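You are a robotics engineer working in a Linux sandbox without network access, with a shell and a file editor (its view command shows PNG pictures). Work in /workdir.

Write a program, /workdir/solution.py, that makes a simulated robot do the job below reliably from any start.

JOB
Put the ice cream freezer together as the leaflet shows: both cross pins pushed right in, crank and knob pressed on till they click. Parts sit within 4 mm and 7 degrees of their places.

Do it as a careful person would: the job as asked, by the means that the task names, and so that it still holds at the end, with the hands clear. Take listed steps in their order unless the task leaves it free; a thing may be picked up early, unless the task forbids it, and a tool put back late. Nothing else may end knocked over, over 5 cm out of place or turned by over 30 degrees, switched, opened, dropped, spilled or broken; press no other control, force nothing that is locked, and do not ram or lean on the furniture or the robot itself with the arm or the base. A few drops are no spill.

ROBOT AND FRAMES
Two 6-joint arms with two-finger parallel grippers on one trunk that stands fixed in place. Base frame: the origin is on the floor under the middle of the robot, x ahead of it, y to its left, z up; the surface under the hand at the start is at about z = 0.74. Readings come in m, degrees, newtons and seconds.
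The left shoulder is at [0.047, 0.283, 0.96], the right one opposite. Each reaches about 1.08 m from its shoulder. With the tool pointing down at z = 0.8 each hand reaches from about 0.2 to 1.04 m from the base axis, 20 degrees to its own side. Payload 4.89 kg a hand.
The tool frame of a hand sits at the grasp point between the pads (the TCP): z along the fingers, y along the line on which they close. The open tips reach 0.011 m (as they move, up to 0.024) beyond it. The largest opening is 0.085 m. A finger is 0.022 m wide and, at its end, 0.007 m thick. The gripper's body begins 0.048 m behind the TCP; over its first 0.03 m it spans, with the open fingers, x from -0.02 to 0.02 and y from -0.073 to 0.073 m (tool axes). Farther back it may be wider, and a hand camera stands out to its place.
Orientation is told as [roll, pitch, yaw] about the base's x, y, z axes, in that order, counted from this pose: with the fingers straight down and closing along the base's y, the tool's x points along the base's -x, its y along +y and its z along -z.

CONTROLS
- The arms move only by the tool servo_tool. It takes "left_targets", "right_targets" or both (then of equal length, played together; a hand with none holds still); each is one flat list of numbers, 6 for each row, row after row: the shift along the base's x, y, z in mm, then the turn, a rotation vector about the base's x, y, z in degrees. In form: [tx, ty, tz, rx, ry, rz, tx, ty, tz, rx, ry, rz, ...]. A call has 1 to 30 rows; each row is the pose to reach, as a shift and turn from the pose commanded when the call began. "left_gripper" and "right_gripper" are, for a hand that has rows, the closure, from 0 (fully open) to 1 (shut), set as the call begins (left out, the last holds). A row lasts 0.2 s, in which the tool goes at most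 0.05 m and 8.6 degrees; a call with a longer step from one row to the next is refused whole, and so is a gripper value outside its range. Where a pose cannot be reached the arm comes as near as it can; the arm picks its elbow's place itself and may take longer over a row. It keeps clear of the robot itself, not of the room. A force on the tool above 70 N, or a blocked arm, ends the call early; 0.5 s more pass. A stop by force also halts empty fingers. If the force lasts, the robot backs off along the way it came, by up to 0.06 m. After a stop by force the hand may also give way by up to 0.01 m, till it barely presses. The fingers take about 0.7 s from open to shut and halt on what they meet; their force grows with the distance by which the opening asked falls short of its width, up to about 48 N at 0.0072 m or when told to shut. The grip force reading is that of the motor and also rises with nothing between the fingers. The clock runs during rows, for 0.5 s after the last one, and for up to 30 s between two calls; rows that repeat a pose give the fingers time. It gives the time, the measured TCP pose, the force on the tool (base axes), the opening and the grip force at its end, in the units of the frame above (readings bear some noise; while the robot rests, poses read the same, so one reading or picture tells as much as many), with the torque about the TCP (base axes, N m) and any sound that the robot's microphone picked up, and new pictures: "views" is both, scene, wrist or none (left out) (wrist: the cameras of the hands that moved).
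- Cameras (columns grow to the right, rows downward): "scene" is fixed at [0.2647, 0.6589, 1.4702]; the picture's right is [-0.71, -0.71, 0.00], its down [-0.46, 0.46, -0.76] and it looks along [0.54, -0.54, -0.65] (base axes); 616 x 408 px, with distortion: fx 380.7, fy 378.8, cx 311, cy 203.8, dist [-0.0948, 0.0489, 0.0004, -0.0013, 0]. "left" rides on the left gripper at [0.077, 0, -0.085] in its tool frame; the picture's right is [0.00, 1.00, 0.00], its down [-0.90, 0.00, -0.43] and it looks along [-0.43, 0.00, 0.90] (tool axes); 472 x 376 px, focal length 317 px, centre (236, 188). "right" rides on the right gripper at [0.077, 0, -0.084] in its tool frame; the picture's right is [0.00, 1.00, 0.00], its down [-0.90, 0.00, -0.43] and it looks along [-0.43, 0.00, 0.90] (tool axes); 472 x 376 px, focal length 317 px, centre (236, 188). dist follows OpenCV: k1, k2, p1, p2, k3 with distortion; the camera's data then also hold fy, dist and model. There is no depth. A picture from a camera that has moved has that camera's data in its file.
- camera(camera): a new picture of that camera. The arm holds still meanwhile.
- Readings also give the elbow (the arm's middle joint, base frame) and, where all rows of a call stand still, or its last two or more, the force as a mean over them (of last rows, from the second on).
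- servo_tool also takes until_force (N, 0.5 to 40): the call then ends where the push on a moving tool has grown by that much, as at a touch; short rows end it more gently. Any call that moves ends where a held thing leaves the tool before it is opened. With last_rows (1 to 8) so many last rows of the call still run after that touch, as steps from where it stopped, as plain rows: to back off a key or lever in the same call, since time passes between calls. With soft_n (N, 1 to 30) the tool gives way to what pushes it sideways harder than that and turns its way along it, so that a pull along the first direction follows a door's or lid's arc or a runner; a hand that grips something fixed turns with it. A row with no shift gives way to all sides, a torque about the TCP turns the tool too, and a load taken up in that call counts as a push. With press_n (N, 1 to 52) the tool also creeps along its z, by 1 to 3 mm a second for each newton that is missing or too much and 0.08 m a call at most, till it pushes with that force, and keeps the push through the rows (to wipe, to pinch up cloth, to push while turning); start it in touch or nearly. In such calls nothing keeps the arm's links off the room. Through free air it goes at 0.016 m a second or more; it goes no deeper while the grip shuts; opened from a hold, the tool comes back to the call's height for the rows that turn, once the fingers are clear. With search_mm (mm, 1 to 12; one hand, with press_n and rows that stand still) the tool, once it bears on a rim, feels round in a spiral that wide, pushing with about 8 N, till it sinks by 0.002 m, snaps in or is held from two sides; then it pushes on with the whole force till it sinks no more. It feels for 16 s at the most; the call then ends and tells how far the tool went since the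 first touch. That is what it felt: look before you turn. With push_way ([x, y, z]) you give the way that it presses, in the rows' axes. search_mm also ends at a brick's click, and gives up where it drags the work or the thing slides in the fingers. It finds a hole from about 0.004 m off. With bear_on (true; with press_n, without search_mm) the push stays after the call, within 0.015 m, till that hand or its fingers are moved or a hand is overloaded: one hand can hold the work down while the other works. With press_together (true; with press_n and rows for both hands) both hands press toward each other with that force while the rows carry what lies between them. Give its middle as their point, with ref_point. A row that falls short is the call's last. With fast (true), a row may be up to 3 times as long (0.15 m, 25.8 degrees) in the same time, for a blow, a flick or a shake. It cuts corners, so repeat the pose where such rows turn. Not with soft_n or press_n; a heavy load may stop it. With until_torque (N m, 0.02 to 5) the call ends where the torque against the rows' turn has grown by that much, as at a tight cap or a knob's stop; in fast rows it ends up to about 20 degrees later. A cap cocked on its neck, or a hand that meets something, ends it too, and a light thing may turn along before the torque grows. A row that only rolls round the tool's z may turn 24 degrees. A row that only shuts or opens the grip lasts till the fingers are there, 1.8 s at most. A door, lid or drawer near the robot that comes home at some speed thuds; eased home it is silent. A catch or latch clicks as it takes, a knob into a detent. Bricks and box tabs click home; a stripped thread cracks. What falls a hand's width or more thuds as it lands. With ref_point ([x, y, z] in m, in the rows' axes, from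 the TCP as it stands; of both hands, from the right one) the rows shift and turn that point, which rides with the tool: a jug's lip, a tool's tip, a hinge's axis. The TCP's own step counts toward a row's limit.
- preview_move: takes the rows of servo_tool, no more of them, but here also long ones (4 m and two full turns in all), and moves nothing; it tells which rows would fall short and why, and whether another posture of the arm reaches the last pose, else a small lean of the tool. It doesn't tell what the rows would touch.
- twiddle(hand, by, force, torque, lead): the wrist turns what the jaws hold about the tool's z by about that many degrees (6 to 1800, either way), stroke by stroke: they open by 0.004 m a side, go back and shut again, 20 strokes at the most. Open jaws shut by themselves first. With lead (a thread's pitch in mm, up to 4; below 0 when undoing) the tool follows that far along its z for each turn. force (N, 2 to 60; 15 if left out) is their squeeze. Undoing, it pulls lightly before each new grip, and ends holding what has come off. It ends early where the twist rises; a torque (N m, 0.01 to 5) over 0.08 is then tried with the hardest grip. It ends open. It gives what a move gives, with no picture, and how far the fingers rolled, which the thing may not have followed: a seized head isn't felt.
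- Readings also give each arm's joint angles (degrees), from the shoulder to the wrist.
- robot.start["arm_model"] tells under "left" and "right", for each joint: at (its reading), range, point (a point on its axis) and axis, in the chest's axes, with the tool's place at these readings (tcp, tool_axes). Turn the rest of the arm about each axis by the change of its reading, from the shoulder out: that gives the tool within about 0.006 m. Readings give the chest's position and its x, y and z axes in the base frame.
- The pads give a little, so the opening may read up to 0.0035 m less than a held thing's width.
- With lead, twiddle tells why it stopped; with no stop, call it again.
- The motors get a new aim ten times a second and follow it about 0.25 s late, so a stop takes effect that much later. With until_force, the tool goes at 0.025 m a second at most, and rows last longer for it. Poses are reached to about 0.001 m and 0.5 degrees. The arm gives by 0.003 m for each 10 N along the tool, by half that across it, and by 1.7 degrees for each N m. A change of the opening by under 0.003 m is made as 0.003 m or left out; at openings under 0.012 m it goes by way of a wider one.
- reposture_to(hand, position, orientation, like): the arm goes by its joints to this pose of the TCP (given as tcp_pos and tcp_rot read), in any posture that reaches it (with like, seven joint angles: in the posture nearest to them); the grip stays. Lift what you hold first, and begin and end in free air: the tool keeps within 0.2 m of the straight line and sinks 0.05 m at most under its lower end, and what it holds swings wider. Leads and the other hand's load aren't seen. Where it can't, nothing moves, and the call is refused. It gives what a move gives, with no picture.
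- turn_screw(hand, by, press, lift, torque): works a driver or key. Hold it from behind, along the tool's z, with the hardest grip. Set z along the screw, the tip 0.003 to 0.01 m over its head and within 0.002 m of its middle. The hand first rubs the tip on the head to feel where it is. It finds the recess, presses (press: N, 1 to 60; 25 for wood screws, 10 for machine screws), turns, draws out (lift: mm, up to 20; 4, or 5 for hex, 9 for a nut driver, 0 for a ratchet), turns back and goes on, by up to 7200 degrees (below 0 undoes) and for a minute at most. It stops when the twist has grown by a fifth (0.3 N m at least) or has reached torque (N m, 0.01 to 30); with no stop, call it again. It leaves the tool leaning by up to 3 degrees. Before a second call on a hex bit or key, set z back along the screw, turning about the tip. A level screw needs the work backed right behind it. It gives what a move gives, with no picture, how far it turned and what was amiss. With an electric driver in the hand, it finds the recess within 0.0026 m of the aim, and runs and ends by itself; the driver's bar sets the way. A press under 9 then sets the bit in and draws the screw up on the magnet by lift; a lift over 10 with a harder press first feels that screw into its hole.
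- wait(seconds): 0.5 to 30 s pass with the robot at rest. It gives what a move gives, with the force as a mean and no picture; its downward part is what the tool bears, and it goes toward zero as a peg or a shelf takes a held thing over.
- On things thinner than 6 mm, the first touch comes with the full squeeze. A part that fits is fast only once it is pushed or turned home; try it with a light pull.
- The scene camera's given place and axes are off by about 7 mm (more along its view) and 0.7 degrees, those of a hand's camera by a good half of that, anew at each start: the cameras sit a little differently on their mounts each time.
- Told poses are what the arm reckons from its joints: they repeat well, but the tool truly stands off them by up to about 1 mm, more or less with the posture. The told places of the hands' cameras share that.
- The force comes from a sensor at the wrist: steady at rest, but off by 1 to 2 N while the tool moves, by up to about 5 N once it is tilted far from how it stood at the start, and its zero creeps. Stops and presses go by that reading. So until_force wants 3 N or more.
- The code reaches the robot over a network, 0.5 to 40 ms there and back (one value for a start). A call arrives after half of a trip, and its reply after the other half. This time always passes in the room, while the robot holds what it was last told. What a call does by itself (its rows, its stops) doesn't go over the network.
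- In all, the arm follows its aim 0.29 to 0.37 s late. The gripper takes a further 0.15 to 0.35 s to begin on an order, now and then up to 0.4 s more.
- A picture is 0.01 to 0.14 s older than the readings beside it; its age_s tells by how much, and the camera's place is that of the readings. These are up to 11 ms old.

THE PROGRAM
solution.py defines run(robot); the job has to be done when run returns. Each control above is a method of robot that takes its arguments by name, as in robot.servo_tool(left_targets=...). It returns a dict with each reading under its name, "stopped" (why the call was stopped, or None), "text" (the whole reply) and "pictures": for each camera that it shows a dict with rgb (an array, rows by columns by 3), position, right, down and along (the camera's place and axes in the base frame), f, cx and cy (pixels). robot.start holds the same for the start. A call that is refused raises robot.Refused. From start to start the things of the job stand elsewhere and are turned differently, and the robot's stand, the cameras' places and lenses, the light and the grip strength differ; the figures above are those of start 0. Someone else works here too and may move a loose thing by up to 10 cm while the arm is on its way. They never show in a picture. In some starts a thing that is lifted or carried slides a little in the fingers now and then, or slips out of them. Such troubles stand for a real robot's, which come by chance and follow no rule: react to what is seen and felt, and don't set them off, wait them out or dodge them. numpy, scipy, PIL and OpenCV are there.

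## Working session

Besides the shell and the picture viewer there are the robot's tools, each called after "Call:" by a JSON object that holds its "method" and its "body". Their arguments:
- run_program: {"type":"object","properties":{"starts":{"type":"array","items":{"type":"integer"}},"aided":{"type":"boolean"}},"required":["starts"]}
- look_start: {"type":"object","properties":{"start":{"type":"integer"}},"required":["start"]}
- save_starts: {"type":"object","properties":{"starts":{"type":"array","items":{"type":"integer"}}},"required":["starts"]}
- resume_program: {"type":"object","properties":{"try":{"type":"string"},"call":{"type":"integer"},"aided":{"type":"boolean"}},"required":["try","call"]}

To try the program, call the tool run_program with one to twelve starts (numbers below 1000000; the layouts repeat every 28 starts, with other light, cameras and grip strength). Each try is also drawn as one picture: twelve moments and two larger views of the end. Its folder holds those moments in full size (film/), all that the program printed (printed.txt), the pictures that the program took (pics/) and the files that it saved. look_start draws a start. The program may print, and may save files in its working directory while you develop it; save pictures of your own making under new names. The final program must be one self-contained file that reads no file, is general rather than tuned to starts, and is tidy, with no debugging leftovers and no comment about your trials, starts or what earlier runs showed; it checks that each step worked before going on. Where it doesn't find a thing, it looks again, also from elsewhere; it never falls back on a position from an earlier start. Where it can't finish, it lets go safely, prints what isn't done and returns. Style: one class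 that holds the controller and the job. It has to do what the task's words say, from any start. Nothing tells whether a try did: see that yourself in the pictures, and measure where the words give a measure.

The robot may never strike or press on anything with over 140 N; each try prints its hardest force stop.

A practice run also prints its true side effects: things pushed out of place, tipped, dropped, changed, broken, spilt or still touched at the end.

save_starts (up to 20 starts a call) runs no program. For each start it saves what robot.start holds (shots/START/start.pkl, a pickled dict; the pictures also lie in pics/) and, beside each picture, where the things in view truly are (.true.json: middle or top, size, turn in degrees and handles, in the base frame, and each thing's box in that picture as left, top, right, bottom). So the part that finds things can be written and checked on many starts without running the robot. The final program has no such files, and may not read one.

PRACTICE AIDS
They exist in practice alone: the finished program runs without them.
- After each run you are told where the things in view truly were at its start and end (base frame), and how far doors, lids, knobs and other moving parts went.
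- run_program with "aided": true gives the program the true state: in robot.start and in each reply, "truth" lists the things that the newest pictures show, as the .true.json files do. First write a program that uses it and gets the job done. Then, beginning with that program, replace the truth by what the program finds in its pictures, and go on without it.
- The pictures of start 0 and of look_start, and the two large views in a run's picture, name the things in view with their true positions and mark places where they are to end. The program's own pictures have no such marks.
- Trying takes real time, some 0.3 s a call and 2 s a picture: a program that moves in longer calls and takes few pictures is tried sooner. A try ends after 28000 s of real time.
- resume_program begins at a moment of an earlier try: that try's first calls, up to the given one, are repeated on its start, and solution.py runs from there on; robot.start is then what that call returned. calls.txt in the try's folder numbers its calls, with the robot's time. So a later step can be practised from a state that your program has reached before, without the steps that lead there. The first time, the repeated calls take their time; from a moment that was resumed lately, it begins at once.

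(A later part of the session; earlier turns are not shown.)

```bash
cd /workdir && wc -l src/*.py && cat src/a_head.py && cat src/b_models.py
```

```text
   97 src/a_head.py
  217 src/b_models.py
  329 src/c_vision.py
  180 src/d_plan.py
  395 src/e_job.py
  180 src/f_job.py
  424 src/g_job.py
 1822 total
"""Assembles the ice cream freezer with two arms and their hand cameras.

Parts are found by matching models of them to the pictures. Every grasp is
chosen so that the part can also be set in its place with it; a part that lies
badly for that is first set down another way. Poses are 4 x 4 matrices in
metres, the models' dimensions are in millimetres and angles are in degrees.
"""
from contextlib import suppress
from functools import lru_cache
from itertools import product
from types import SimpleNamespace

import cv2
import numpy as np
from scipy.spatial import cKDTree
from scipy.spatial.transform import Rotation

TABLE = 0.74
UP = np.array([0.0, 0.0, 1.0])
SIDE = {'left': 1, 'right': -1}
MAX_OPENING = 0.0853


# ---------------------------------------------------------------- poses

def unit(v):
    return np.asarray(v, float) / np.linalg.norm(v, axis=-1, keepdims=True)


def sin(angle):
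    return np.sin(np.radians(angle))


def cos(angle):
    return np.cos(np.radians(angle))


def grid(x, y, step):
    return np.array(list(product(np.arange(*x, step), np.arange(*y, step))))


def pose(position=(0, 0, 0), rotation=np.eye(3)):
    T = np.eye(4)
    T[:3, :3], T[:3, 3] = rotation, position
    return T


def turn(x=0.0, y=0.0, z=0.0):
    """The pose turned by this rotation vector."""
    return pose(rotation=cv2.Rodrigues(np.radians(np.array([x, y, z], float)))[0])


def mm(x=0.0, y=0.0, z=0.0):
    return pose(np.array([x, y, z]) / 1000)


def inverse(T):
    return pose(-T[:3, 3] @ T[:3, :3], T[:3, :3].T)


def apply(T, points):
    return np.asarray(points) @ T[:3, :3].T + T[:3, 3]


def shifted(T, shift):
    return pose(T[:3, 3] + shift, T[:3, :3])


def difference(T, origin):
    """Shift (mm) and rotation vector, in base axes, that lead from origin to T."""
    spin = Rotation.from_matrix(T[:3, :3] @ origin[:3, :3].T).as_rotvec(degrees=True)
    return np.r_[(T[:3, 3] - origin[:3, 3]) * 1000, spin]


def stepped(T, step):
    """The converse of difference."""
    return pose(T[:3, 3] + step[:3] / 1000, turn(*step[3:])[:3, :3] @ T[:3, :3])


def gap(T, other):
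    """Distance (mm) and angle between two poses."""
    return np.linalg.norm(difference(T, other).reshape(2, 3), axis=1)


DOWN = pose(rotation=np.diag([-1.0, 1.0, -1.0]))


def told_pose(reading, hand):
    rotation = Rotation.from_euler('xyz', reading[hand + '_tcp_rot'], degrees=True)
    return pose(reading[hand + '_tcp_pos'], rotation.as_matrix()) @ DOWN


def tool_pose(position, yaw=0.0, tilt=0.0):
    """Fingers down, swung forward by tilt, then turned by yaw."""
    return pose(position) @ turn(z=yaw) @ turn(y=-tilt) @ DOWN


# ---------------------------------------------------------------- models

RED, BRASS, BEECH, OAK, WALNUT, PAPER, GREY, STEEL, BLACK = range(9)


def lathe(material, profile, sides=32, phase=0.0, at=np.eye(4)):
    """A solid of revolution from a counter-clockwise (radius, height) outline."""
    angles = (np.arange(sides) + phase) * 360 / sides
    corners = np.array([[r * cos(a), r * sin(a), z] for r, z in profile for a in angles])
    faces = [(i + j, i + (j + 1) % sides, i + sides + (j + 1) % sides, i + sides + j)
             for i in range(0, len(corners) - sides, sides) for j in range(sides)]
    return apply(at, corners / 1000)[np.array(faces)], material


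def box(material, x, y, z, at=np.eye(4)):
    corners = np.array(list(product(sorted(x), sorted(y), sorted(z))))
    faces = [(0, 1, 3, 2), (4, 6, 7, 5), (0, 4, 5, 1), (2, 3, 7, 6), (0, 2, 6, 4), (1, 5, 7, 3)]
    return apply(at, corners / 1000)[np.array(faces)], material


def twice(*solids):
    """The solids and their copies half a turn round."""
    return list(solids) + [(faces * [-1, -1, 1], material) for faces, material in solids]


def make_shape(solids, rests=(np.eye(4),), period=360, anchor=(0, 0, 0), spacing=0.002):
    """Edge and surface samples of a model.

    rests: the ways it can lie on a table. period: the turn about z after which
    it looks the same, 0 if round. anchor: a spot in its main material.
    """
    faces = np.concatenate([f for f, _ in solids])
    materials = np.concatenate([[m] * len(f) for f, m in solids])
    normals = unit(np.cross(faces[:, 2] - faces[:, 0], faces[:, 3] - faces[:, 1]))
    shared, edges, surface = {}, [], []
    for i, face in enumerate(faces):
        sides = np.roll(face, -1, 0) - face
        lengths = np.linalg.norm(sides, axis=1)
        for start, side, length in zip(face, sides, lengths):
            key = tuple(sorted(map(tuple, np.round([start, start + side], 6))))
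            if length > 1e-6 and shared.setdefault(key, i) != i:
                n = max(1, int(length / spacing))
                edges += [(*(start + side * (k + 0.5) / n), *(side / n), i, shared[key]) for k in range(n)]
        n, m = np.ceil(np.maximum(lengths[:2], lengths[2:]) / (2.5 * spacing)).astype(int)
        for u, v in product((np.arange(n) + 0.5) / n, (np.arange(m) + 0.5) / m):
            surface.append((*(np.array([1 - u, u, u, 1 - u]) * [1 - v, 1 - v, v, v] @ face), i))
    edges, surface = np.array(edges), np.array(surface)
    between, on_face = edges[:, 6:].astype(int), surface[:, 3].astype(int)
    sharp = np.prod(normals[between], axis=1).sum(1) < 0.85
    corners = np.unique(faces.reshape(-1, 3).round(6), axis=0)
    cloud = np.vstack([edges[sharp, :3], surface[:, :3]])
    cloud = cloud[np.unique((cloud / (1.5 * spacing)).round(), axis=0, return_index=True)[1]]
    middle = (corners.min(0) + corners.max(0)) / 2
    return SimpleNamespace(
        solids=solids, faces=faces, normals=normals, corners=corners, cloud=cloud, middle=middle,
        radius=np.linalg.norm(corners - middle, axis=1).max(),
        edge=edges[:, :3], along=edges[:, 3:6], between=between, sharp=sharp,
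        skin=surface[:, :3], skin_normal=normals[on_face], skin_material=materials[on_face],
        rests=[shifted(rest, -UP * apply(rest, corners)[:, 2].min()) for rest in rests],
        period=period, anchor=np.array(anchor) / 1000, material=solids[0][1], sights={})


def tub_solids():
    def wall(z):
        return 77.7 + 11.4 * z / 135.2

    def band(material, low, high):
        outline = [(wall(low), low), (wall(low) + 0.7, low), (wall(high) + 0.7, high), (wall(high), high)]
        return lathe(material, outline, 16, 0.5)

    staves = [(0, 0), (wall(0), 0), (wall(135.2), 135.2), (wall(135.2) - 10, 135.2), (wall(14) - 10, 14), (0, 14)]
    return [lathe(OAK, staves, 16, 0.5), lathe(STEEL, [(46, 14), (46, 25), (42.5, 25), (42.5, 14)]),
            band(STEEL, 20.6, 34.6), band(STEEL, 101.6, 114.7)] + twice(
        box(STEEL, (77, 99.3), (-20.5, 20.5), (136, 158)), box(STEEL, (99.3, 104), (-20.5, 20.5), (150, 176)),
        box(STEEL, (77, 99.3), (13, 20.5), (158, 176)), box(STEEL, (77, 99.3), (-20.5, -13), (158, 176)),
        box(STEEL, (84.7, 91.7), (20.45, 20.55), (162.8, 169.8)),
        box(STEEL, (84.7, 91.7), (-20.55, -20.45), (162.8, 169.8)),
        box(STEEL, (88, 92.4), (-12, 12), (102, 136)))


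def dasher_solids():
    return [lathe(STEEL, [(28.8, 0), (34, 0), (34, 4.5), (28.8, 4.5), (28.8, 0)]),
            lathe(STEEL, [(4.9, 4.5), (4.9, 179), (3.4, 182), (0, 182)], 24),
            box(STEEL, (-28.8, 28.8), (-4.9, 4.9), (0, 4.5)), box(STEEL, (-13, 13), (-3, 3), (68, 79))] + twice(
        box(STEEL, (13, 15.5), (-6.4, 6.4), (60, 84)), box(STEEL, (31, 33.5), (-6.4, 6.4), (60, 84)),
        box(STEEL, (15.5, 31), (4.2, 6.4), (60, 84)), box(STEEL, (15.5, 31), (-6.4, -4.2), (60, 84)))


@lru_cache(None)
def shape_of(kind):
    upright, lying, inverted = np.eye(4), turn(x=90), turn(x=180)
    if kind == 'tub':
        return make_shape(tub_solids(), period=180, anchor=(0, 0, 100), spacing=0.0025)
    if kind == 'can':
        return make_shape([lathe(GREY, [(39, 116), (36, 116), (36, 4), (0, 4)], 48),
                           lathe(STEEL, [(0, 0), (39, 0), (39, 116), (38.9, 116)], 48)],
                          (upright, lying, inverted), 0, (0, 0, 70))
    if kind == 'dasher':
        return make_shape(dasher_solids(), [upright] + [turn(x=99.7) @ turn(z=a) for a in (0, 30, 60, 120, 150)]
                          + [turn(x=90) @ turn(z=90)], 180, (0, 0, 70))
    if kind == 'paddle':
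        return make_shape([box(BEECH, (-7, 7), (-3, 3), (0, 100))], (lying, turn(y=90), upright), 180, (0, 0, 50))
    if kind == 'paddle ends':
        return make_shape([box(BEECH, (-6.7, 6.7), (-2.7, 2.7), z) for z in ((0, 0.5), (99.5, 100))], spacing=0.001)
    if kind == 'lid':
        outline = [(0, 0), (42.5, 0), (42.5, 12.5), (14.8, 12.5), (14.8, 32), (7.2, 32), (5.3, 30), (5.3, 12)]
        return make_shape([lathe(STEEL, outline, 48)], (upright, inverted), 0, (0, 0, 12))
    if kind == 'frame':
        hub = lathe(RED, [(0, 0), (23.9, 0), (23.9, 24), (7.4, 24), (5.3, 22), (5.3, 1)])
        return make_shape([hub] + twice(box(RED, (21.4, 99), (-10.7, 10.7), (0, 15.5)),
                                        box(RED, (84.4, 91.9), (-10.75, 10.75), (4.3, 11.7))),
                          (upright, inverted, turn(y=7.7) @ lying), 180, (0, 0, 16))
    if kind == 'pin':
        return make_shape([lathe(BRASS, [(0, -20), (9, -20), (9, 0), (0, 0)], 8, 0.5),
                           lathe(STEEL, [(2.7, 0), (2.7, 34.6), (0.9, 38), (0, 38)], 16)],
                          (lying, upright), 45, (0, 0, -10))
    if kind == 'crank':
        hub = [(5.2, 15), (5.2, 1.5), (6.7, 0), (12.7, 0), (12.7, 20), (8, 24), (0, 24)]
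        return make_shape([lathe(RED, hub), box(RED, (11.2, 56.7), (-6, 6), (0.2, 8.6)),
                           lathe(RED, [(0, 0), (11, 0), (11, 9), (0, 9)], 24, at=mm(x=66)),
                           lathe(STEEL, [(3.8, 9), (3.8, 33), (0, 33)], 16, at=mm(x=66))],
                          (upright, turn(y=1.5) @ lying, turn(y=1.5) @ turn(x=-90)), anchor=(0, 0, 10))
    if kind == 'knob':
        outline = [(4.2, 15), (4.2, 1.2), (5.4, 0), (11.2, 0), (11.2, 24.5), (14, 33.7), (12.3, 41), (5.6, 45), (0, 45)]
        return make_shape([lathe(BEECH, outline, 24)], (turn(x=84.8), upright), 0, (0, 0, 25))
    if kind == 'holder':
        return make_shape([box(WALNUT, (-29.5, 29.5), (-50, 50), (0, 14))]
                          + twice(box(WALNUT, (-12.6, 12.6), (19.5, 36.5), (14, 35.5))), period=180, anchor=(0, 0, 14))
    if kind == 'leaflet':
        # It faces the robot, give or take 60 degrees.
        return make_shape([box(PAPER, (-210, 210), (0, 3), (0, 305), turn(x=-30))],
                          [turn(z=-150)], 120, (0, 25, 43), 0.005)
    raise KeyError(kind)


def levelled(shape, T, floor):
    """The nearest pose in which the shape rests on a level floor."""
    up = max((rest[2, :3] for rest in shape.rests), key=T[2, :3].dot)
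    T = stepped(T, np.r_[0, 0, 0, np.degrees(np.cross(T[:3, :3] @ up, UP))])
    return shifted(T, UP * (floor - apply(T, shape.corners)[:, 2].min()))


def fingertip(opening):
    """How far the fingertips reach beyond the TCP at this opening."""
    return np.sqrt(0.0575 ** 2 - (opening / 2 - 0.0057) ** 2) - 0.033


@lru_cache(None)
def hand_boxes(opening_mm):
    """The hand in its tool frame as (x, y, z spans, pose); the two pads come first."""
    def link(start, end, half_width):
        dy, dz = np.subtract(end, start)
        return ((-half_width, half_width), (-6, 6), (-6, np.hypot(dy, dz) + 6),
                mm(0, *start) @ turn(x=-np.degrees(np.arctan2(dy, dz))))

    inner, tip, level = opening_mm / 2, 1000 * fingertip(opening_mm / 1000), np.eye(4)
    drive = 46 * (1 - opening_mm / 85.4) - 11
    knuckle, wrist = (30.6 + 32 * cos(drive), -83.5 + 32 * sin(drive)), (inner + 7.5, tip - 44.5)
    heel = (inner + 25.5, tip - 51)
    finger = [((-11, 11), (inner, inner + 7.5), (tip - 37.5, tip), level),
              ((-8, 8), (inner + 7, inner + 14), (tip - 40, tip - 7), level),
              link(wrist, heel, 14), link((13.2, -77.5), wrist, 19.5), link(knuckle, heel, 14),
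              link((30.6, -83.5), knuckle, 7)]
    body = [((-20, 20), (-36, 36), (-90, -65), level), ((-36, 36), (-43, 43), (-115, -88), level),
            ((-39, 39), (-39, 39), (-200, -105), level), ((-56, -30), (-21, 21), (-126, -80), level),
            ((-15, 15), (-15, 15), (-28, 2), mm(77, 0, -85) @ turn(y=-25.5)),
            ((30, 90), (-8, 8), (-128, -100), level)]
    return [(x, y, z, side @ at) for x, y, z, at in finger for side in (level, turn(z=180))] + body


def pad_edges(opening):
    """The finger pads' edges that stand out against the table, in the tool frame."""
    inner, tip = 500 * opening + 0.15, 1000 * fingertip(opening)
    lines = [((-11, inner, tip - 28), (-11, inner, tip - 5)), ((-7, inner, tip - 0.5), (7, inner, tip - 0.5)),
             ((10, inner + 1.5, tip - 2), (10, inner + 5.5, tip - 2))]
    points = np.array([np.linspace(*line, 12) * [1, side, 1] for line in lines for side in (1, -1)]) / 1000
    return SimpleNamespace(edge=points.reshape(-1, 3), along=np.gradient(points, axis=1).reshape(-1, 3))


def hidden(shape, eye, points):
    """Which points the shape hides from the eye, all in the shape's own frame."""
    rays, faces = points - eye, shape.faces - eye
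    depth = (faces[:, 0] * shape.normals).sum(1)
    front = depth < 0
    faces, reach = faces[front], 1 - 0.0006 / np.linalg.norm(rays, axis=1, keepdims=True)
    covered = rays * reach @ shape.normals[front].T < depth[front]
    for wall in np.cross(faces, np.roll(faces, -1, 1)).transpose(1, 0, 2):
        covered &= rays @ wall.T <= 1e-14
    return covered.any(1)


def in_sight(shape, eye):
    """Visible edge samples, which of them are outline, and some visible surface samples."""
    facing = np.einsum('ij,ikj->ik', shape.edge - eye, shape.normals[shape.between]) < 0
    outline = facing[:, 0] != facing[:, 1]
    edge = np.flatnonzero(outline | shape.sharp & facing[:, 0])
    edge = edge[~hidden(shape, eye, shape.edge[edge])]
    skin = thinned(np.flatnonzero((unit(eye - shape.skin) * shape.skin_normal).sum(1) > 0.3), 200)
    return edge, outline[edge], skin[~hidden(shape, eye, shape.skin[skin])]


def roughly_in_sight(shape, eye):
    """As in_sight, but remembered for similar viewpoints."""
    offset = eye - shape.middle
    key = (*np.round(unit(offset) * 6), round(2 * np.log(np.linalg.norm(offset))))
    if key not in shape.sights:
        shape.sights[key] = in_sight(shape, eye)
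    return shape.sights[key]


def thinned(items, count):
    """At most count of the items, evenly scattered."""
    if len(items) <= count:
        return items
    return items[(np.arange(count) * 0.618034 % 1 * len(items)).astype(int)]
```

```bash
cd /workdir && cat src/c_vision.py
```

```text
# ---------------------------------------------------------------- vision

ORIENTATIONS = 8
ON_TABLE = np.array([30, 30, 0.4, 0.3, 0.3, 30])


def blur(image, sigma):
    return cv2.GaussianBlur(image, (0, 0), sigma)


def ramp(value, none, full):
    return np.clip((value - none) / (full - none), 0, 1)


def colour_maps(rgb):
    """For each material, how like it each pixel is; last, how like the table."""
    smooth = blur(rgb, 0.8)
    red, green, blue = np.log(smooth + 12).transpose(2, 0, 1)
    warm, cold = red - green, blue - green
    yellow = (abs(warm - 0.08) < 0.12) & (cold < -0.28) & (cold > -0.9) & (smooth[..., 1] > 60)
    table_warm, table_cold = (np.median(warm[yellow]), np.median(cold[yellow])) if yellow.mean() > 0.02 else (0.09, -0.6)
    warm, tint = warm - table_warm, cold / table_cold
    maps = np.zeros((BLACK + 2, *warm.shape), np.float16)
    maps[RED] = ramp(warm, 0.4, 0.6) * ramp(tint, 0.9, 0.6)
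    maps[BRASS] = ramp(tint, 1.3, 1.7) * ramp(warm, 0.0, 0.06) * ramp(warm, 0.5, 0.35)
    maps[BEECH] = np.where(smooth[..., 0] > 248, ramp(tint, 0.85, 0.6) * ramp(tint, 0.0, 0.15),
                           ramp(warm + 0.12 * ramp(tint, 1, 0), 0.06, 0.1) * ramp(warm, 0.45, 0.32)
                           * ramp(tint, 0.4, 0.6) * ramp(tint, 1.5, 1.2))
    maps[OAK] = ramp(warm, 0.08, 0.16) * ramp(warm, 0.8, 0.6) * ramp(tint, 0.5, 0.7)
    maps[WALNUT] = ramp(warm, 0.08, 0.2) * ramp(warm, 0.7, 0.55) * ramp(tint, 0.9, 0.6)
    maps[GREY] = maps[STEEL] = ramp(tint, 0.6, 0.35) * ramp(warm, 0.15, 0.05)
    maps[PAPER] = maps[GREY] * ramp(smooth[..., 1], 50, 90)
    maps[BLACK] = 1
    maps[-1] = ramp(abs(warm), 0.12, 0.07) * ramp(abs(tint - 1), 0.45, 0.3)
    return maps


def camera_pose(picture):
    axes = np.stack([picture['right'], picture['down'], picture['along']], 1)
    return pose(picture['position'], Rotation.from_matrix(axes).as_matrix())


def make_view(picture, hand, tool, opening):
    """A hand camera's picture, with what the matching needs."""
    rgb = np.asarray(picture['rgb'], np.float32)
    red, green, blue = np.sqrt(rgb + 8).transpose(2, 0, 1)
    image = np.dstack([blur((red + green + blue) / 1.7, 0.6), blur(2.5 * (red - green), 0.9), blur(blue - green, 0.9)])
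    dy, dx = np.gradient(image, axis=(0, 1))
    told = camera_pose(picture)
    floor = max(0.08, 2 * np.median(np.sqrt((dx ** 2 + dy ** 2).sum(2))))
    return SimpleNamespace(hand=hand, tool=tool, opening=opening, told=told, camera=told, image=image, floor=floor,
                           colours=colour_maps(rgb), focal=picture['f'], free=None, evidence=None, rgb=picture['rgb'],
                           centre=np.array([picture['cx'], picture['cy']]) - 0.5)


def mount(view, correction):
    """Applies a camera's mounting correction and masks the fingers."""
    view.camera = view.told @ correction
    fingers = np.zeros(view.image.shape[:2], np.uint8)
    for x, y, z, at in hand_boxes(round(view.opening * 1000))[:12]:
        paint(fingers, view, box(BLACK, x, y, z, at)[0], view.tool)
    view.free = cv2.dilate(fingers, np.ones((9, 9), np.uint8)) == 0
    view.free[[0, 1, -2, -1]] = view.free[:, [0, 1, -2, -1]] = False


def project(view, points):
    local = (points - view.camera[:3, 3]) @ view.camera[:3, :3]
    return local[..., :2] / np.maximum(local[..., 2:], 0.004) * view.focal + view.centre


def paint(mask, view, faces, T):
    points = apply(T, faces)
    ahead = ((points - view.camera[:3, 3]) @ view.camera[:3, 2]).max(1) > 0.02
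    for polygon in project(view, points[ahead]):
        cv2.fillConvexPoly(mask, polygon.round().astype(np.int32), 1)


def pixel(view, spots):
    """Row and column of each spot; spots outside land on the picture's masked border."""
    rows, columns = view.free.shape
    return (np.clip(spots[..., 1] + 0.5, 0, rows - 1).astype(int),
            np.clip(spots[..., 0] + 0.5, 0, columns - 1).astype(int))


def unobstructed(view, points, others):
    """Which points are in the picture and behind neither the fingers nor other things."""
    seen = view.free[pixel(view, project(view, points))]
    eye = view.camera[:3, 3]
    for other in others:
        rays, middle = points - eye, apply(other.pose, other.shape.middle) - eye
        nearest = rays * np.clip(rays @ middle / (rays * rays).sum(1), 0, 1)[:, None]
        near = np.flatnonzero(seen & (np.linalg.norm(nearest - middle, axis=1) < other.shape.radius))
        if len(near):
            back = inverse(other.pose)
            seen[near] = ~hidden(other.shape, apply(back, eye), apply(back, points[near]))
    return seen


def samples(view, shape, T, others):
    """The model's edge samples, their outline flags and its surface samples that this view shows."""
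    if not view.free[pixel(view, project(view, apply(T, thinned(shape.cloud, 60))))].any():
        return np.zeros(0, int), np.zeros(0, bool), np.zeros(0, int)
    edge, outline, skin = in_sight(shape, apply(inverse(T), view.camera[:3, 3]))
    seen = unobstructed(view, apply(T, np.vstack([shape.edge[edge], shape.skin[skin]])), others)
    return edge[seen[:len(edge)]], outline[seen[:len(edge)]], skin[seen[len(edge):]]


def measure_edges(view, points, along, reach):
    """Looks across each model edge for a picture edge, up to reach pixels away.

    Returns the edge's normal and length in the picture and the find's offset and strength.
    """
    spots = project(view, points)
    tangent = project(view, points + along) - spots
    length = np.linalg.norm(tangent, axis=1) + 1e-9
    tangent /= length[:, None]
    normal = tangent[:, ::-1] * [1, -1]
    steps = np.arange(-reach - 1, reach + 1.1, 0.5)
    profile = 0
    for aside in (-1.2, 0, 1.2):
        grid = ((spots + tangent * aside)[:, None] + normal[:, None] * steps[:, None]).astype(np.float32)
        profile = profile + cv2.remap(view.image, grid, None, cv2.INTER_LINEAR, borderMode=cv2.BORDER_REPLICATE) / 3
    slope = np.linalg.norm(profile[:, 2:] - profile[:, :-2], axis=2)
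    before, peak, after, steps = slope[:, :-2], slope[:, 1:-1], slope[:, 2:], steps[2:-2]
    strength = ramp(peak, view.floor, view.floor + 0.3) * (peak > before) * (peak >= after)
    best = np.arange(len(spots)), (strength * peak ** 0.3 * np.exp(-2 * (steps / reach) ** 2)).argmax(1)
    bend = np.minimum(before[best] - 2 * peak[best] + after[best], -1e-6)
    return normal, length, steps[best[1]] + np.clip(0.25 * (before[best] - after[best]) / bend, -0.3, 0.3), strength[best]


def edge_equations(view, shape, T, edge, reach):
    """Normal equations for a step of the shape (base axes) and of the camera (own axes)."""
    points = apply(T, shape.edge[edge])
    normal, length, offset, strength = measure_edges(view, points, shape.along[edge] @ T[:3, :3].T, reach)
    local = apply(inverse(view.camera), points)
    pull = view.focal * np.c_[normal, -(normal * local[:, :2]).sum(1) / local[:, 2]] / local[:, 2:]
    world = pull @ view.camera[:3, :3].T
    jacobian = np.hstack([world / 1000, np.radians(np.cross(points - T[:3, 3], world)),
                          -pull / 1000, -np.radians(np.cross(local, pull))])
    weighted = jacobian.T * strength * np.minimum(length, 6) / 3 / (1 + (offset / (0.3 * reach)) ** 2)
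    return weighted @ jacobian, weighted @ offset


def fit(shape, T, views, others, spread=ON_TABLE, frame=None, reaches=(6, 4, 2.5), prior=None):
    """Draws a pose onto the pictures' edges.

    spread is how far (mm, degrees) it may stray from the prior, along and about the axes of frame.
    """
    prior = T if prior is None else prior
    frame = pose(prior[:3, 3]) if frame is None else frame
    lever = np.eye(6)
    lever[:3, 3:] = np.radians(np.cross(np.eye(3), 1000 * (frame[:3, 3] - prior[:3, 3]))).T
    scaled = np.kron(np.eye(2), frame[:3, :3].T) @ lever / np.reshape(spread, (6, 1))
    stiffness = scaled.T @ scaled
    for reach in reaches:
        edges = [samples(view, shape, T, others)[0] for view in views]
        for _ in range(3):
            matrix, vector = stiffness + 0.2 * np.eye(6), stiffness @ difference(prior, T)
            for view, edge in zip(views, edges):
                if len(edge):
                    m, v = edge_equations(view, shape, T, edge, reach)
                    matrix, vector = matrix + m[:6, :6], vector + v[:6]
            T = stepped(T, np.linalg.solve(matrix, vector))
    return T


def coloured(shape, T, skin):
    """Polished steel mirrors the table, except where it faces up."""
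    return skin[(shape.skin_material[skin] != STEEL) | (shape.skin_normal[skin] @ T[2, :3] > 0.7)]


def agreement(shape, T, views, others):
    """How well the pictures bear a pose out (0 to 1), and how many whole views of it they amount to."""
    edges, colours, amount = np.full(2, 1e-6), np.full(2, 1e-6), 0.0
    for view in views:
        edge, outline, skin = samples(view, shape, T, others)
        if len(edge) < 5:
            continue
        share = len(edge) / len(roughly_in_sight(shape, apply(inverse(T), view.camera[:3, 3]))[0])
        _, length, offset, strength = measure_edges(view, apply(T, shape.edge[edge]),
                                                    shape.along[edge] @ T[:3, :3].T, 3)
        weight = length * np.where(outline, 1, 0.4)
        edges += weight @ (np.minimum(1, 3 * strength) * ramp(abs(offset), 2.2, 0.8)), weight.sum()
        skin = coloured(shape, T, skin)
        if len(skin):
            spots = pixel(view, project(view, apply(T, shape.skin[skin])))
            colours += weight.sum() * np.array([view.colours[(shape.skin_material[skin], *spots)].mean(), 1])
        amount += share
    return edges[0] / edges[1] * (0.5 + 0.5 * min(1, 1.3 * colours[0] / colours[1])) * (amount > 0), amount


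def evidence_maps(view):
    """Per pixel, the vote for an edge of each direction and for each material."""
    if view.evidence is None:
        dy, dx = np.gradient(view.image, axis=(0, 1))
        power = (dx ** 2 + dy ** 2).sum(2) + 1e-9
        twist = ((dx + 1j * dy) ** 2).sum(2) / power
        strength = ramp(np.sqrt(power), view.floor, view.floor + 0.25)
        votes = []
        for k in range(ORIENTATIONS):
            aligned = ramp((twist * np.exp(-2j * np.pi * k / ORIENTATIONS)).real, 0.4, 0.9)
            votes.append(blur(cv2.dilate((aligned * strength).astype(np.float32), np.ones((3, 3), np.uint8)), 1.2))
        votes = np.array(votes) - 0.6 * np.mean(votes, 0) - 0.2
        view.evidence = (100 * np.concatenate([votes, 0.5 * view.colours[:-1] - 0.25])).round().astype(np.int8)
    return view.evidence


def edge_channels(view, points, along):
    tangent = project(view, points + along) - project(view, points)
    return np.round(np.arctan2(tangent[:, 0], -tangent[:, 1]) / np.pi * ORIENTATIONS).astype(int) % ORIENTATIONS


def template(view, shape, T):
    """Points of the shape, from its anchor, with the evidence map and weight of each."""
    edge, _, skin = roughly_in_sight(shape, apply(inverse(T), view.camera[:3, 3]))
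    edge, skin = thinned(edge, 70), thinned(coloured(shape, T, skin), 25)
    direction = edge_channels(view, apply(T, shape.edge[edge]), shape.along[edge] @ T[:3, :3].T)
    points = (np.vstack([shape.edge[edge], shape.skin[skin]]) - shape.anchor) @ T[:3, :3].T
    weights = np.r_[np.full(len(edge), 1 / max(len(edge), 1)), np.full(len(skin), 1 / max(len(skin), 1))]
    return points, np.r_[direction, ORIENTATIONS + shape.skin_material[skin]], weights


def unexplained(view, others):
    """The part of a picture that shows neither the fingers nor these things."""
    taken = np.zeros(view.free.shape, np.uint8)
    for other in others:
        paint(taken, view, other.shape.faces, other.pose)
    return view.free & (cv2.dilate(taken, np.ones((5, 5), np.uint8)) == 0)


def best_voted(shape, trials, views, masks, count, apart):
    """The likeliest distinct poses; a trial is a rotation with nearby places for the shape's anchor."""
    maps = [evidence_maps(view) * mask for view, mask in zip(views, masks)]
    found = []
    for rotation, places in trials:
        T = pose(-rotation @ shape.anchor, rotation)
        votes = np.zeros(len(places))
        for view, evidence in zip(views, maps):
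            if view.free[pixel(view, project(view, places[::7]))].any() or len(views) == 1:
                points, channels, weights = template(view, shape, shifted(T, places.mean(0)))
                votes += evidence[(channels, *pixel(view, project(view, places[:, None] + points)))] @ weights
        found.append((votes.max(), shifted(T, places[votes.argmax()])))
    best = []
    for _, T in sorted(found, key=lambda f: -f[0]):
        if len(best) < count and all(abs(apply(T, shape.corners) - apply(B, shape.corners)).max() > apart for B in best):
            best.append(T)
    return best


def better_match(shape, T, trials, views, others, spread, frame=None):
    """T, unless the pictures clearly favour one of the trials."""
    score, amount = agreement(shape, T, views, others)
    for guess in best_voted(shape, trials, views, [view.free for view in views], 3, 0.003):
        guess = fit(shape, guess, views, others, spread, frame, (9, 5, 2.5))
        better, seen = agreement(shape, guess, views, others)
        if better > max(score + 0.08, 0.45) and seen > max(0.1, 0.5 * amount):
            T, score = guess, better
    return T


def search(shape, rests, spots, views, others, level=TABLE):
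    """The best match, as (agreement, pose), of a shape that rests with its anchor over one of the spots."""
    masks = [unexplained(view, others) for view in views]
    hints = [view.colours[shape.material] if shape.material < GREY else 1 - view.colours[-1] for view in views]
    around = np.ones((31, 31) if shape.material >= GREY else (7, 7), np.uint8)
    if shape.radius > 0.12:
        spots, around = spots[(np.round(spots / 0.005) % 2 == 0).all(1)], np.ones((61, 61), np.uint8)
    hints = [cv2.dilate(blur(np.float32(hint * mask), 1), around) - np.float32(0.4 * mask) for hint, mask in zip(hints, masks)]
    trials = []
    for rest in rests:
        places = np.c_[spots, np.full(len(spots), level + apply(rest, shape.anchor)[2])]
        places = places[sum(hint[pixel(view, project(view, places))] for view, hint in zip(views, hints)) > 0.1]
        period = shape.period if abs(rest[2, 2]) > 0.99 else 360
        rotations = [(turn(z=a) @ rest)[:3, :3] for a in np.arange(0, period or 1, np.clip(0.7 / shape.radius, 6, 15))]
        tiles = places[:, :2] // 0.1 @ [1, 100]
        trials += product(rotations, [places[tiles == tile] for tile in np.unique(tiles)])
    results = [(0.0, 0.0, None)]
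    for T in best_voted(shape, trials, views, masks, 8, 0.02):
        places = apply(T, shape.anchor) + grid((-0.004, 0.005), (-0.004, 0.005), 0.002) @ np.eye(2, 3)
        finer = [((turn(z=angle) @ T)[:3, :3], places) for angle in range(-9, 10, 3)]
        T = fit(shape, best_voted(shape, finer, views, masks, 1, 0)[0], views, others)
        score, amount = agreement(shape, T, views, others)
        results.append((score * amount / (amount + 0.15), score, T))
    return max(results, key=lambda r: r[0])[::2]


def rough_mounting(views):
    """The shift of a camera on its mount that best explains where it sees its own fingers."""
    shifts = np.array(list(product(np.arange(-10, 10.1, 0.7), np.arange(-10, 10.1, 0.7), range(-16, 17, 2)))) / 1000
    votes = np.zeros(len(shifts))
    for view in views:
        pads = pad_edges(view.opening)
        points, along = apply(view.tool, pads.edge[::2]), pads.along[::2] @ view.tool[:3, :3].T
        dark = blur(cv2.dilate(ramp(view.image[..., 0], 15, 11), np.ones((5, 5), np.uint8)), 1.5)
        spots = pixel(view, project(view, points - (shifts @ view.told[:3, :3].T)[:, None]))
        votes += (evidence_maps(view)[(edge_channels(view, points, along), *spots)] * dark[spots]).sum(1)
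    return pose(shifts[votes.argmax()])


def calibrate(views, things, mounting, reaches):
    """Refines one camera's mounting from its fingers and from things seen from several sides."""
    poses = [thing.pose for thing in things]
    for reach in reaches:
        for view in views:
            mount(view, mounting)
        edges = [[samples(view, thing.shape, T, [other for other in things if other is not thing])[0]
                  for view in views] for thing, T in zip(things, poses)]
        for _ in range(3):
            stiffness = np.r_[np.full(3, 5.0), np.full(3, 0.4), np.tile(ON_TABLE, len(things))] ** -2
            matrix = np.diag(stiffness)
            vector = stiffness * np.concatenate([difference(np.eye(4), mounting)] + [
                difference(thing.pose, T) for thing, T in zip(things, poses)])
            for k, view in enumerate(views):
                view.camera = view.told @ mounting
                m, v = edge_equations(view, pad_edges(view.opening), view.tool, slice(None), reach)
                matrix[:6, :6] += m[6:, 6:]
                vector[:6] += v[6:]
                for i, (thing, T) in enumerate(zip(things, poses)):
                    if len(edges[i][k]):
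                        m, v = edge_equations(view, thing.shape, T, edges[i][k], reach)
                        rows = np.r_[6 * i + 6:6 * i + 12, :6]
                        matrix[np.ix_(rows, rows)] += m
                        vector[rows] += v
            steps = np.linalg.solve(matrix, vector).reshape(-1, 6)
            mounting = mounting @ stepped(np.eye(4), steps[0])
            poses = [stepped(T, step) for T, step in zip(poses, steps[1:])]
    return mounting
```

```bash
cd /workdir && cat src/d_plan.py
```

```text
# ---------------------------------------------------------------- arm, hand and grasps

UPPER_ARM, FOREARM = 0.425, 0.392
ROOMY = 0.025


def posture(hand, tools):
    """The arm's posture for one or many tool poses, elbow up."""
    side, across, ahead = SIDE[hand], tools[..., :3, 0], tools[..., :3, 2]
    base = np.array([0.06, 0.42 * side, 0.96])
    wrist = tools[..., :3, 3] - 0.242 * ahead - base
    heading = np.arctan2(wrist[..., 1], wrist[..., 0]) + side * np.arcsin(
        np.minimum(1, 0.134 / np.hypot(wrist[..., 0], wrist[..., 1])))
    outward = np.stack([np.cos(heading), np.sin(heading), 0 * heading], -1)
    normal = np.cross(UP, outward)
    link = unit(np.cross(ahead, normal))
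    joint = wrist - 0.1 * link
    return SimpleNamespace(
        base=base, outward=outward, wrist=base + wrist, joint=base + joint,
        forearm_end=base + joint + 0.134 * side * normal,
        span=np.hypot((joint * outward).sum(-1), joint[..., 2]), swing=abs((ahead * normal).sum(-1)),
        roll=side * np.degrees(np.arctan2((np.cross(link, across) * ahead).sum(-1), -(link * across).sum(-1))))


def strain(hand, tools):
    """A cost for awkward postures; infinite where the arm does not get there."""
    arm = posture(hand, tools)
    lean = np.degrees(np.arccos(np.clip(-tools[..., 2, 2], -1, 1)))
    cost = (lean / 30) ** 2 + 2 * ramp(arm.span, 0.78, 0.806) ** 2 + (arm.roll / 150) ** 2
    return np.where((arm.span < 0.806) & (arm.span > 0.3) & (abs(arm.roll) < 165) & (arm.swing < 0.9), cost, np.inf)


def within_reach(hand, tool):
    """The pose, drawn toward the shoulder as far as the arm needs."""
    for _ in range(40):
        arm = posture(hand, tool)
        if arm.span < 0.81:
            break
        tool = shifted(tool, -arm.outward * (arm.span - 0.809))
    return tool


@lru_cache(None)
def hand_hull(opening_mm):
    """The hand's boxes as arrays, with their corners."""
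    boxes = hand_boxes(opening_mm)
    spans = np.array([b[:3] for b in boxes]) / 1000
    frames = np.array([inverse(b[3] @ pose(span.mean(1))) for b, span in zip(boxes, spans)])
    corners = np.vstack([apply(b[3], list(product(*span))) for b, span in zip(boxes, spans)])
    return frames[:, :3, :3].reshape(-1, 3), frames[:, :3, 3].ravel(), np.ptp(spans, axis=2).ravel() / 2, corners


def hand_clearance(tool, opening, cloud):
    """The distance from the hand to the nearest point of the cloud, ROOMY at most."""
    axes, offsets, halves, corners = hand_hull(round(opening * 1000))
    local = (cloud - tool[:3, 3]) @ tool[:3, :3]
    local = local[((local > corners.min(0) - ROOMY) & (local < corners.max(0) + ROOMY)).all(1)]
    outside = np.maximum(abs(local @ axes.T + offsets) - halves, 0).reshape(-1, 3)
    return np.sqrt(np.einsum('ij,ij->i', outside, outside).min(initial=ROOMY ** 2))


def arm_clearance(hand, tool, cloud):
    """The same for the wrist and the forearm, with the table."""
    arm = posture(hand, tool)
    along = unit(arm.forearm_end - arm.base)
    run = (arm.span ** 2 + UPPER_ARM ** 2 - FOREARM ** 2) / (2 * arm.span)
    elbow = arm.base + run * along + np.sqrt(max(0, UPPER_ARM ** 2 - run ** 2)) * unit(UP - along[2] * along)
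    chain = np.array([apply(tool, [0, 0, -0.19]), arm.wrist, arm.joint, arm.forearm_end, elbow])
    radius = 0.075
    nearest = min(ROOMY, chain[:, 2].min() - radius - TABLE)
    cloud = cloud[cloud[:, 2] > chain[:, 2].min() - radius - ROOMY]
    for start, link, thickness in zip(chain, np.diff(chain, axis=0), (0.06, radius, radius, 0.06)):
        offsets = cloud - start
        offsets -= np.clip(offsets @ link / (link @ link), 0, 1)[:, None] * link
        nearest = min(nearest, np.linalg.norm(offsets, axis=1).min(initial=1) - thickness)
    return nearest


def headroom(tools, opening):
    """The height of the hand's lowest corner over the table."""
    return (tools[..., 2, :3] @ hand_hull(round(opening * 1000))[3].T).min(-1) + tools[..., 2, 3] - TABLE


def grip_site(centre, axes, width, leans=range(-60, 61, 15), depths=(7,), at=np.eye(4), slack=22, cost=0.0, final=True):
    """Grasps on a spot of a part (mm): from above, closing at these azimuths, leaning about the closing line.

    slack is the extra opening on the way in; final says whether the part can be fitted with them.
    """
    return [SimpleNamespace(
        pose=at @ mm(*centre) @ turn(z=axis - 90) @ turn(y=lean) @ DOWN @ mm(z=depth - 1000 * fingertip(width / 1000)),
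        width=width / 1000, opening=min(MAX_OPENING, (width + slack) / 1000), pivot=apply(at @ mm(*centre), np.zeros(3)),
        cost=cost + 0.3 * rank, final=final, fits=None)
        for axis, lean, (rank, depth) in product(axes, leans, enumerate(depths))]


@lru_cache(None)
def grasps_of(kind):
    round_about, ends, sides = range(0, 360, 15), (0, 180), (90, 270)
    every_lean, steep = range(-180, 180, 10), range(-50, 51, 10)
    if kind == 'tub':
        return [grasp for stave in range(16) if stave % 8
                for grasp in grip_site((0, 0, 0), ends, 10, range(-30, 31, 10), (14,), slack=30,
                                       at=turn(z=22.5 * stave) @ mm(81.2, 0, 120) @ turn(y=4.8))]
    if kind == 'can':
        return (grip_site((0, 0, 100), round_about, 78, range(-40, 41, 10), (10,))
                + grip_site((0, 0, 85), round_about, 78, [a for a in range(-120, 121, 15) if abs(a) > 40], (10,), final=False)
                + grip_site((0, 0, -25), round_about, 78, range(-60, 61, 15), (10,), turn(x=180), final=False))
    if kind == 'dasher':
        flat = [side * lean for lean in range(40, 151, 15) for side in (1, -1)]
        return (grip_site((0, 0, 160), round_about, 9.8, (*steep, -60, 60), (9,), slack=30)
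                + [grasp for z, width, cost in ((125, 9.8, 1), (105, 9.8, 1), (32, 9.8, 1.5), (2.3, 68, 4)) for grasp in
                   grip_site((0, 0, z), round_about, width, flat, (9,), slack=30, cost=cost, final=False)])
    if kind == 'paddle':
        by_an_end = [grasp for end, side, lean, axis in product((mm(z=100), turn(x=180)), ends, (30, 40, 50, 60), ends)
                     for spot, depth, cost in (((0, 0, -7), 6, 0), ((0, 1.4 - 11 * cos(lean), -9 - 11 * sin(lean)), 0, 2))
                     for grasp in grip_site(spot, [axis], 14, [lean * cos(axis)], [depth], end @ turn(z=side), 16, cost)]
        return by_an_end + [grasp for face, z, lean in product((90, -90), (15, 50, 85), range(-45, 46, 15))
                            for grasp in grip_site((0, 0, 11 * abs(sin(lean)) - 1.6), ends, 14, [lean], [0],
                                                   mm(z=z) @ turn(x=face), slack=16, cost=2, final=False)]
    if kind == 'lid':
        return grip_site((0, 0, 25), round_about, 29.6, steep, (7, 3))
    if kind == 'frame':
        return (grip_site((0, 0, 15), (90, 270), 47.8, steep, (8, 4))
                + grip_site((0, 0, 15), (60, 75, 105, 120, 240, 255, 285, 300), 47.8, steep, (8, 4), cost=0.4)
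                + [grasp for x in (-50, 50) for grasp in
                   grip_site((x, 0, 9), sides, 21.4, steep, (5,), cost=1, final=False)])
    if kind == 'pin':
        return ([grasp for rank, z in enumerate((-13, -16)) for grasp in
                 grip_site((0, 0, z), range(0, 360, 45), 16.6, every_lean, (5.5, 2), slack=18, cost=0.3 * rank)]
                + grip_site((0, 9, 0), sides, 58, every_lean, (5.5, 3), turn(x=90), slack=14, cost=2, final=False))
    if kind == 'crank':
        return (grip_site((0, 0, 13), sides, 25.4, steep, (8, 4))
                + grip_site((0, 0, 13), (60, 75, 105, 120, 240, 255, 285, 300), 25.4, steep, (8, 4), cost=0.5)
                + [grasp for rank, z in enumerate((21.5, 23.5)) for grasp in
                   grip_site((0, 0, z), ends, 25.4, [a for a in every_lean if 30 <= abs(a) <= 110], (7.5, 4.5),
                             slack=16, cost=0.3 * rank, final=False)]
                + [grasp for side in (90, -90) for grasp in
                   grip_site((33, 0, 0), sides, 8.4, steep, (5,), mm(z=4.4) @ turn(x=side), cost=1, final=False)])
    if kind == 'knob':
        return (grip_site((0, 0, 33.7), round_about, 28, range(-20, 21, 10), (7, 4), slack=20)
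                + grip_site((0, 0, 33.7), round_about, 28, [a for a in range(-90, 91, 10) if abs(a) > 20], (7, 4),
                            slack=20, final=False)
                + grip_site((0, 22.5, 0), sides, 45, every_lean, (6,), turn(x=90), slack=14, cost=2, final=False))
    raise KeyError(kind)


def suits(grasp, shape):
    """Whether the hand gets to this grasp and closes on it without touching the part elsewhere."""
    if grasp.fits is None:
        grasp.fits = (hand_clearance(grasp.pose, grasp.width + 0.004, shape.cloud) > 0
                      and all(hand_clearance(grasp.pose @ mm(z=-back), grasp.opening, shape.cloud) > 0.002
                              for back in (0, 15, 30)))
    return grasp.fits


def line(start, end, step=0.03, angle=7.0):
    change = difference(end, start)
    count = int(max(gap(end, start) / [1000 * step, angle])) + 1
    return [stepped(start, change * k / count) for k in range(1, count + 1)]


def sweep(hand, start, end, pivot, step):
    """Poses that take the pivot (tool frame) straight across, turning the way round that the wrist allows."""
    spin = Rotation.from_matrix(end[:3, :3] @ start[:3, :3].T)
    _, _, z, w = spin.as_quat()
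    short = (2 * np.degrees(np.arctan2(z, w)) + 180) % 360 - 180
    lean = Rotation.from_matrix(turn(z=-short)[:3, :3] @ spin.as_matrix()).as_rotvec(degrees=True)
    a, b = apply(start, pivot), apply(end, pivot)
    for yaw in (short, short - np.copysign(360, short)):
        count = int(max(np.linalg.norm(b - a) / step, np.hypot(yaw, np.linalg.norm(lean)) / 7)) + 1
        poses = []
        for t in np.arange(1, count + 1) / count:
            rotation = (turn(z=yaw * t) @ turn(*lean * t) @ start)[:3, :3]
            poses.append(within_reach(hand, pose(a + (b - a) * t - rotation @ pivot, rotation)))
        arm = posture(hand, np.array([start] + poses))
        if abs(np.diff(arm.roll)).max() < 45 and abs(arm.roll[1:]).max() < 173 and arm.swing.max() < 0.94:
            return poses
    return None
```

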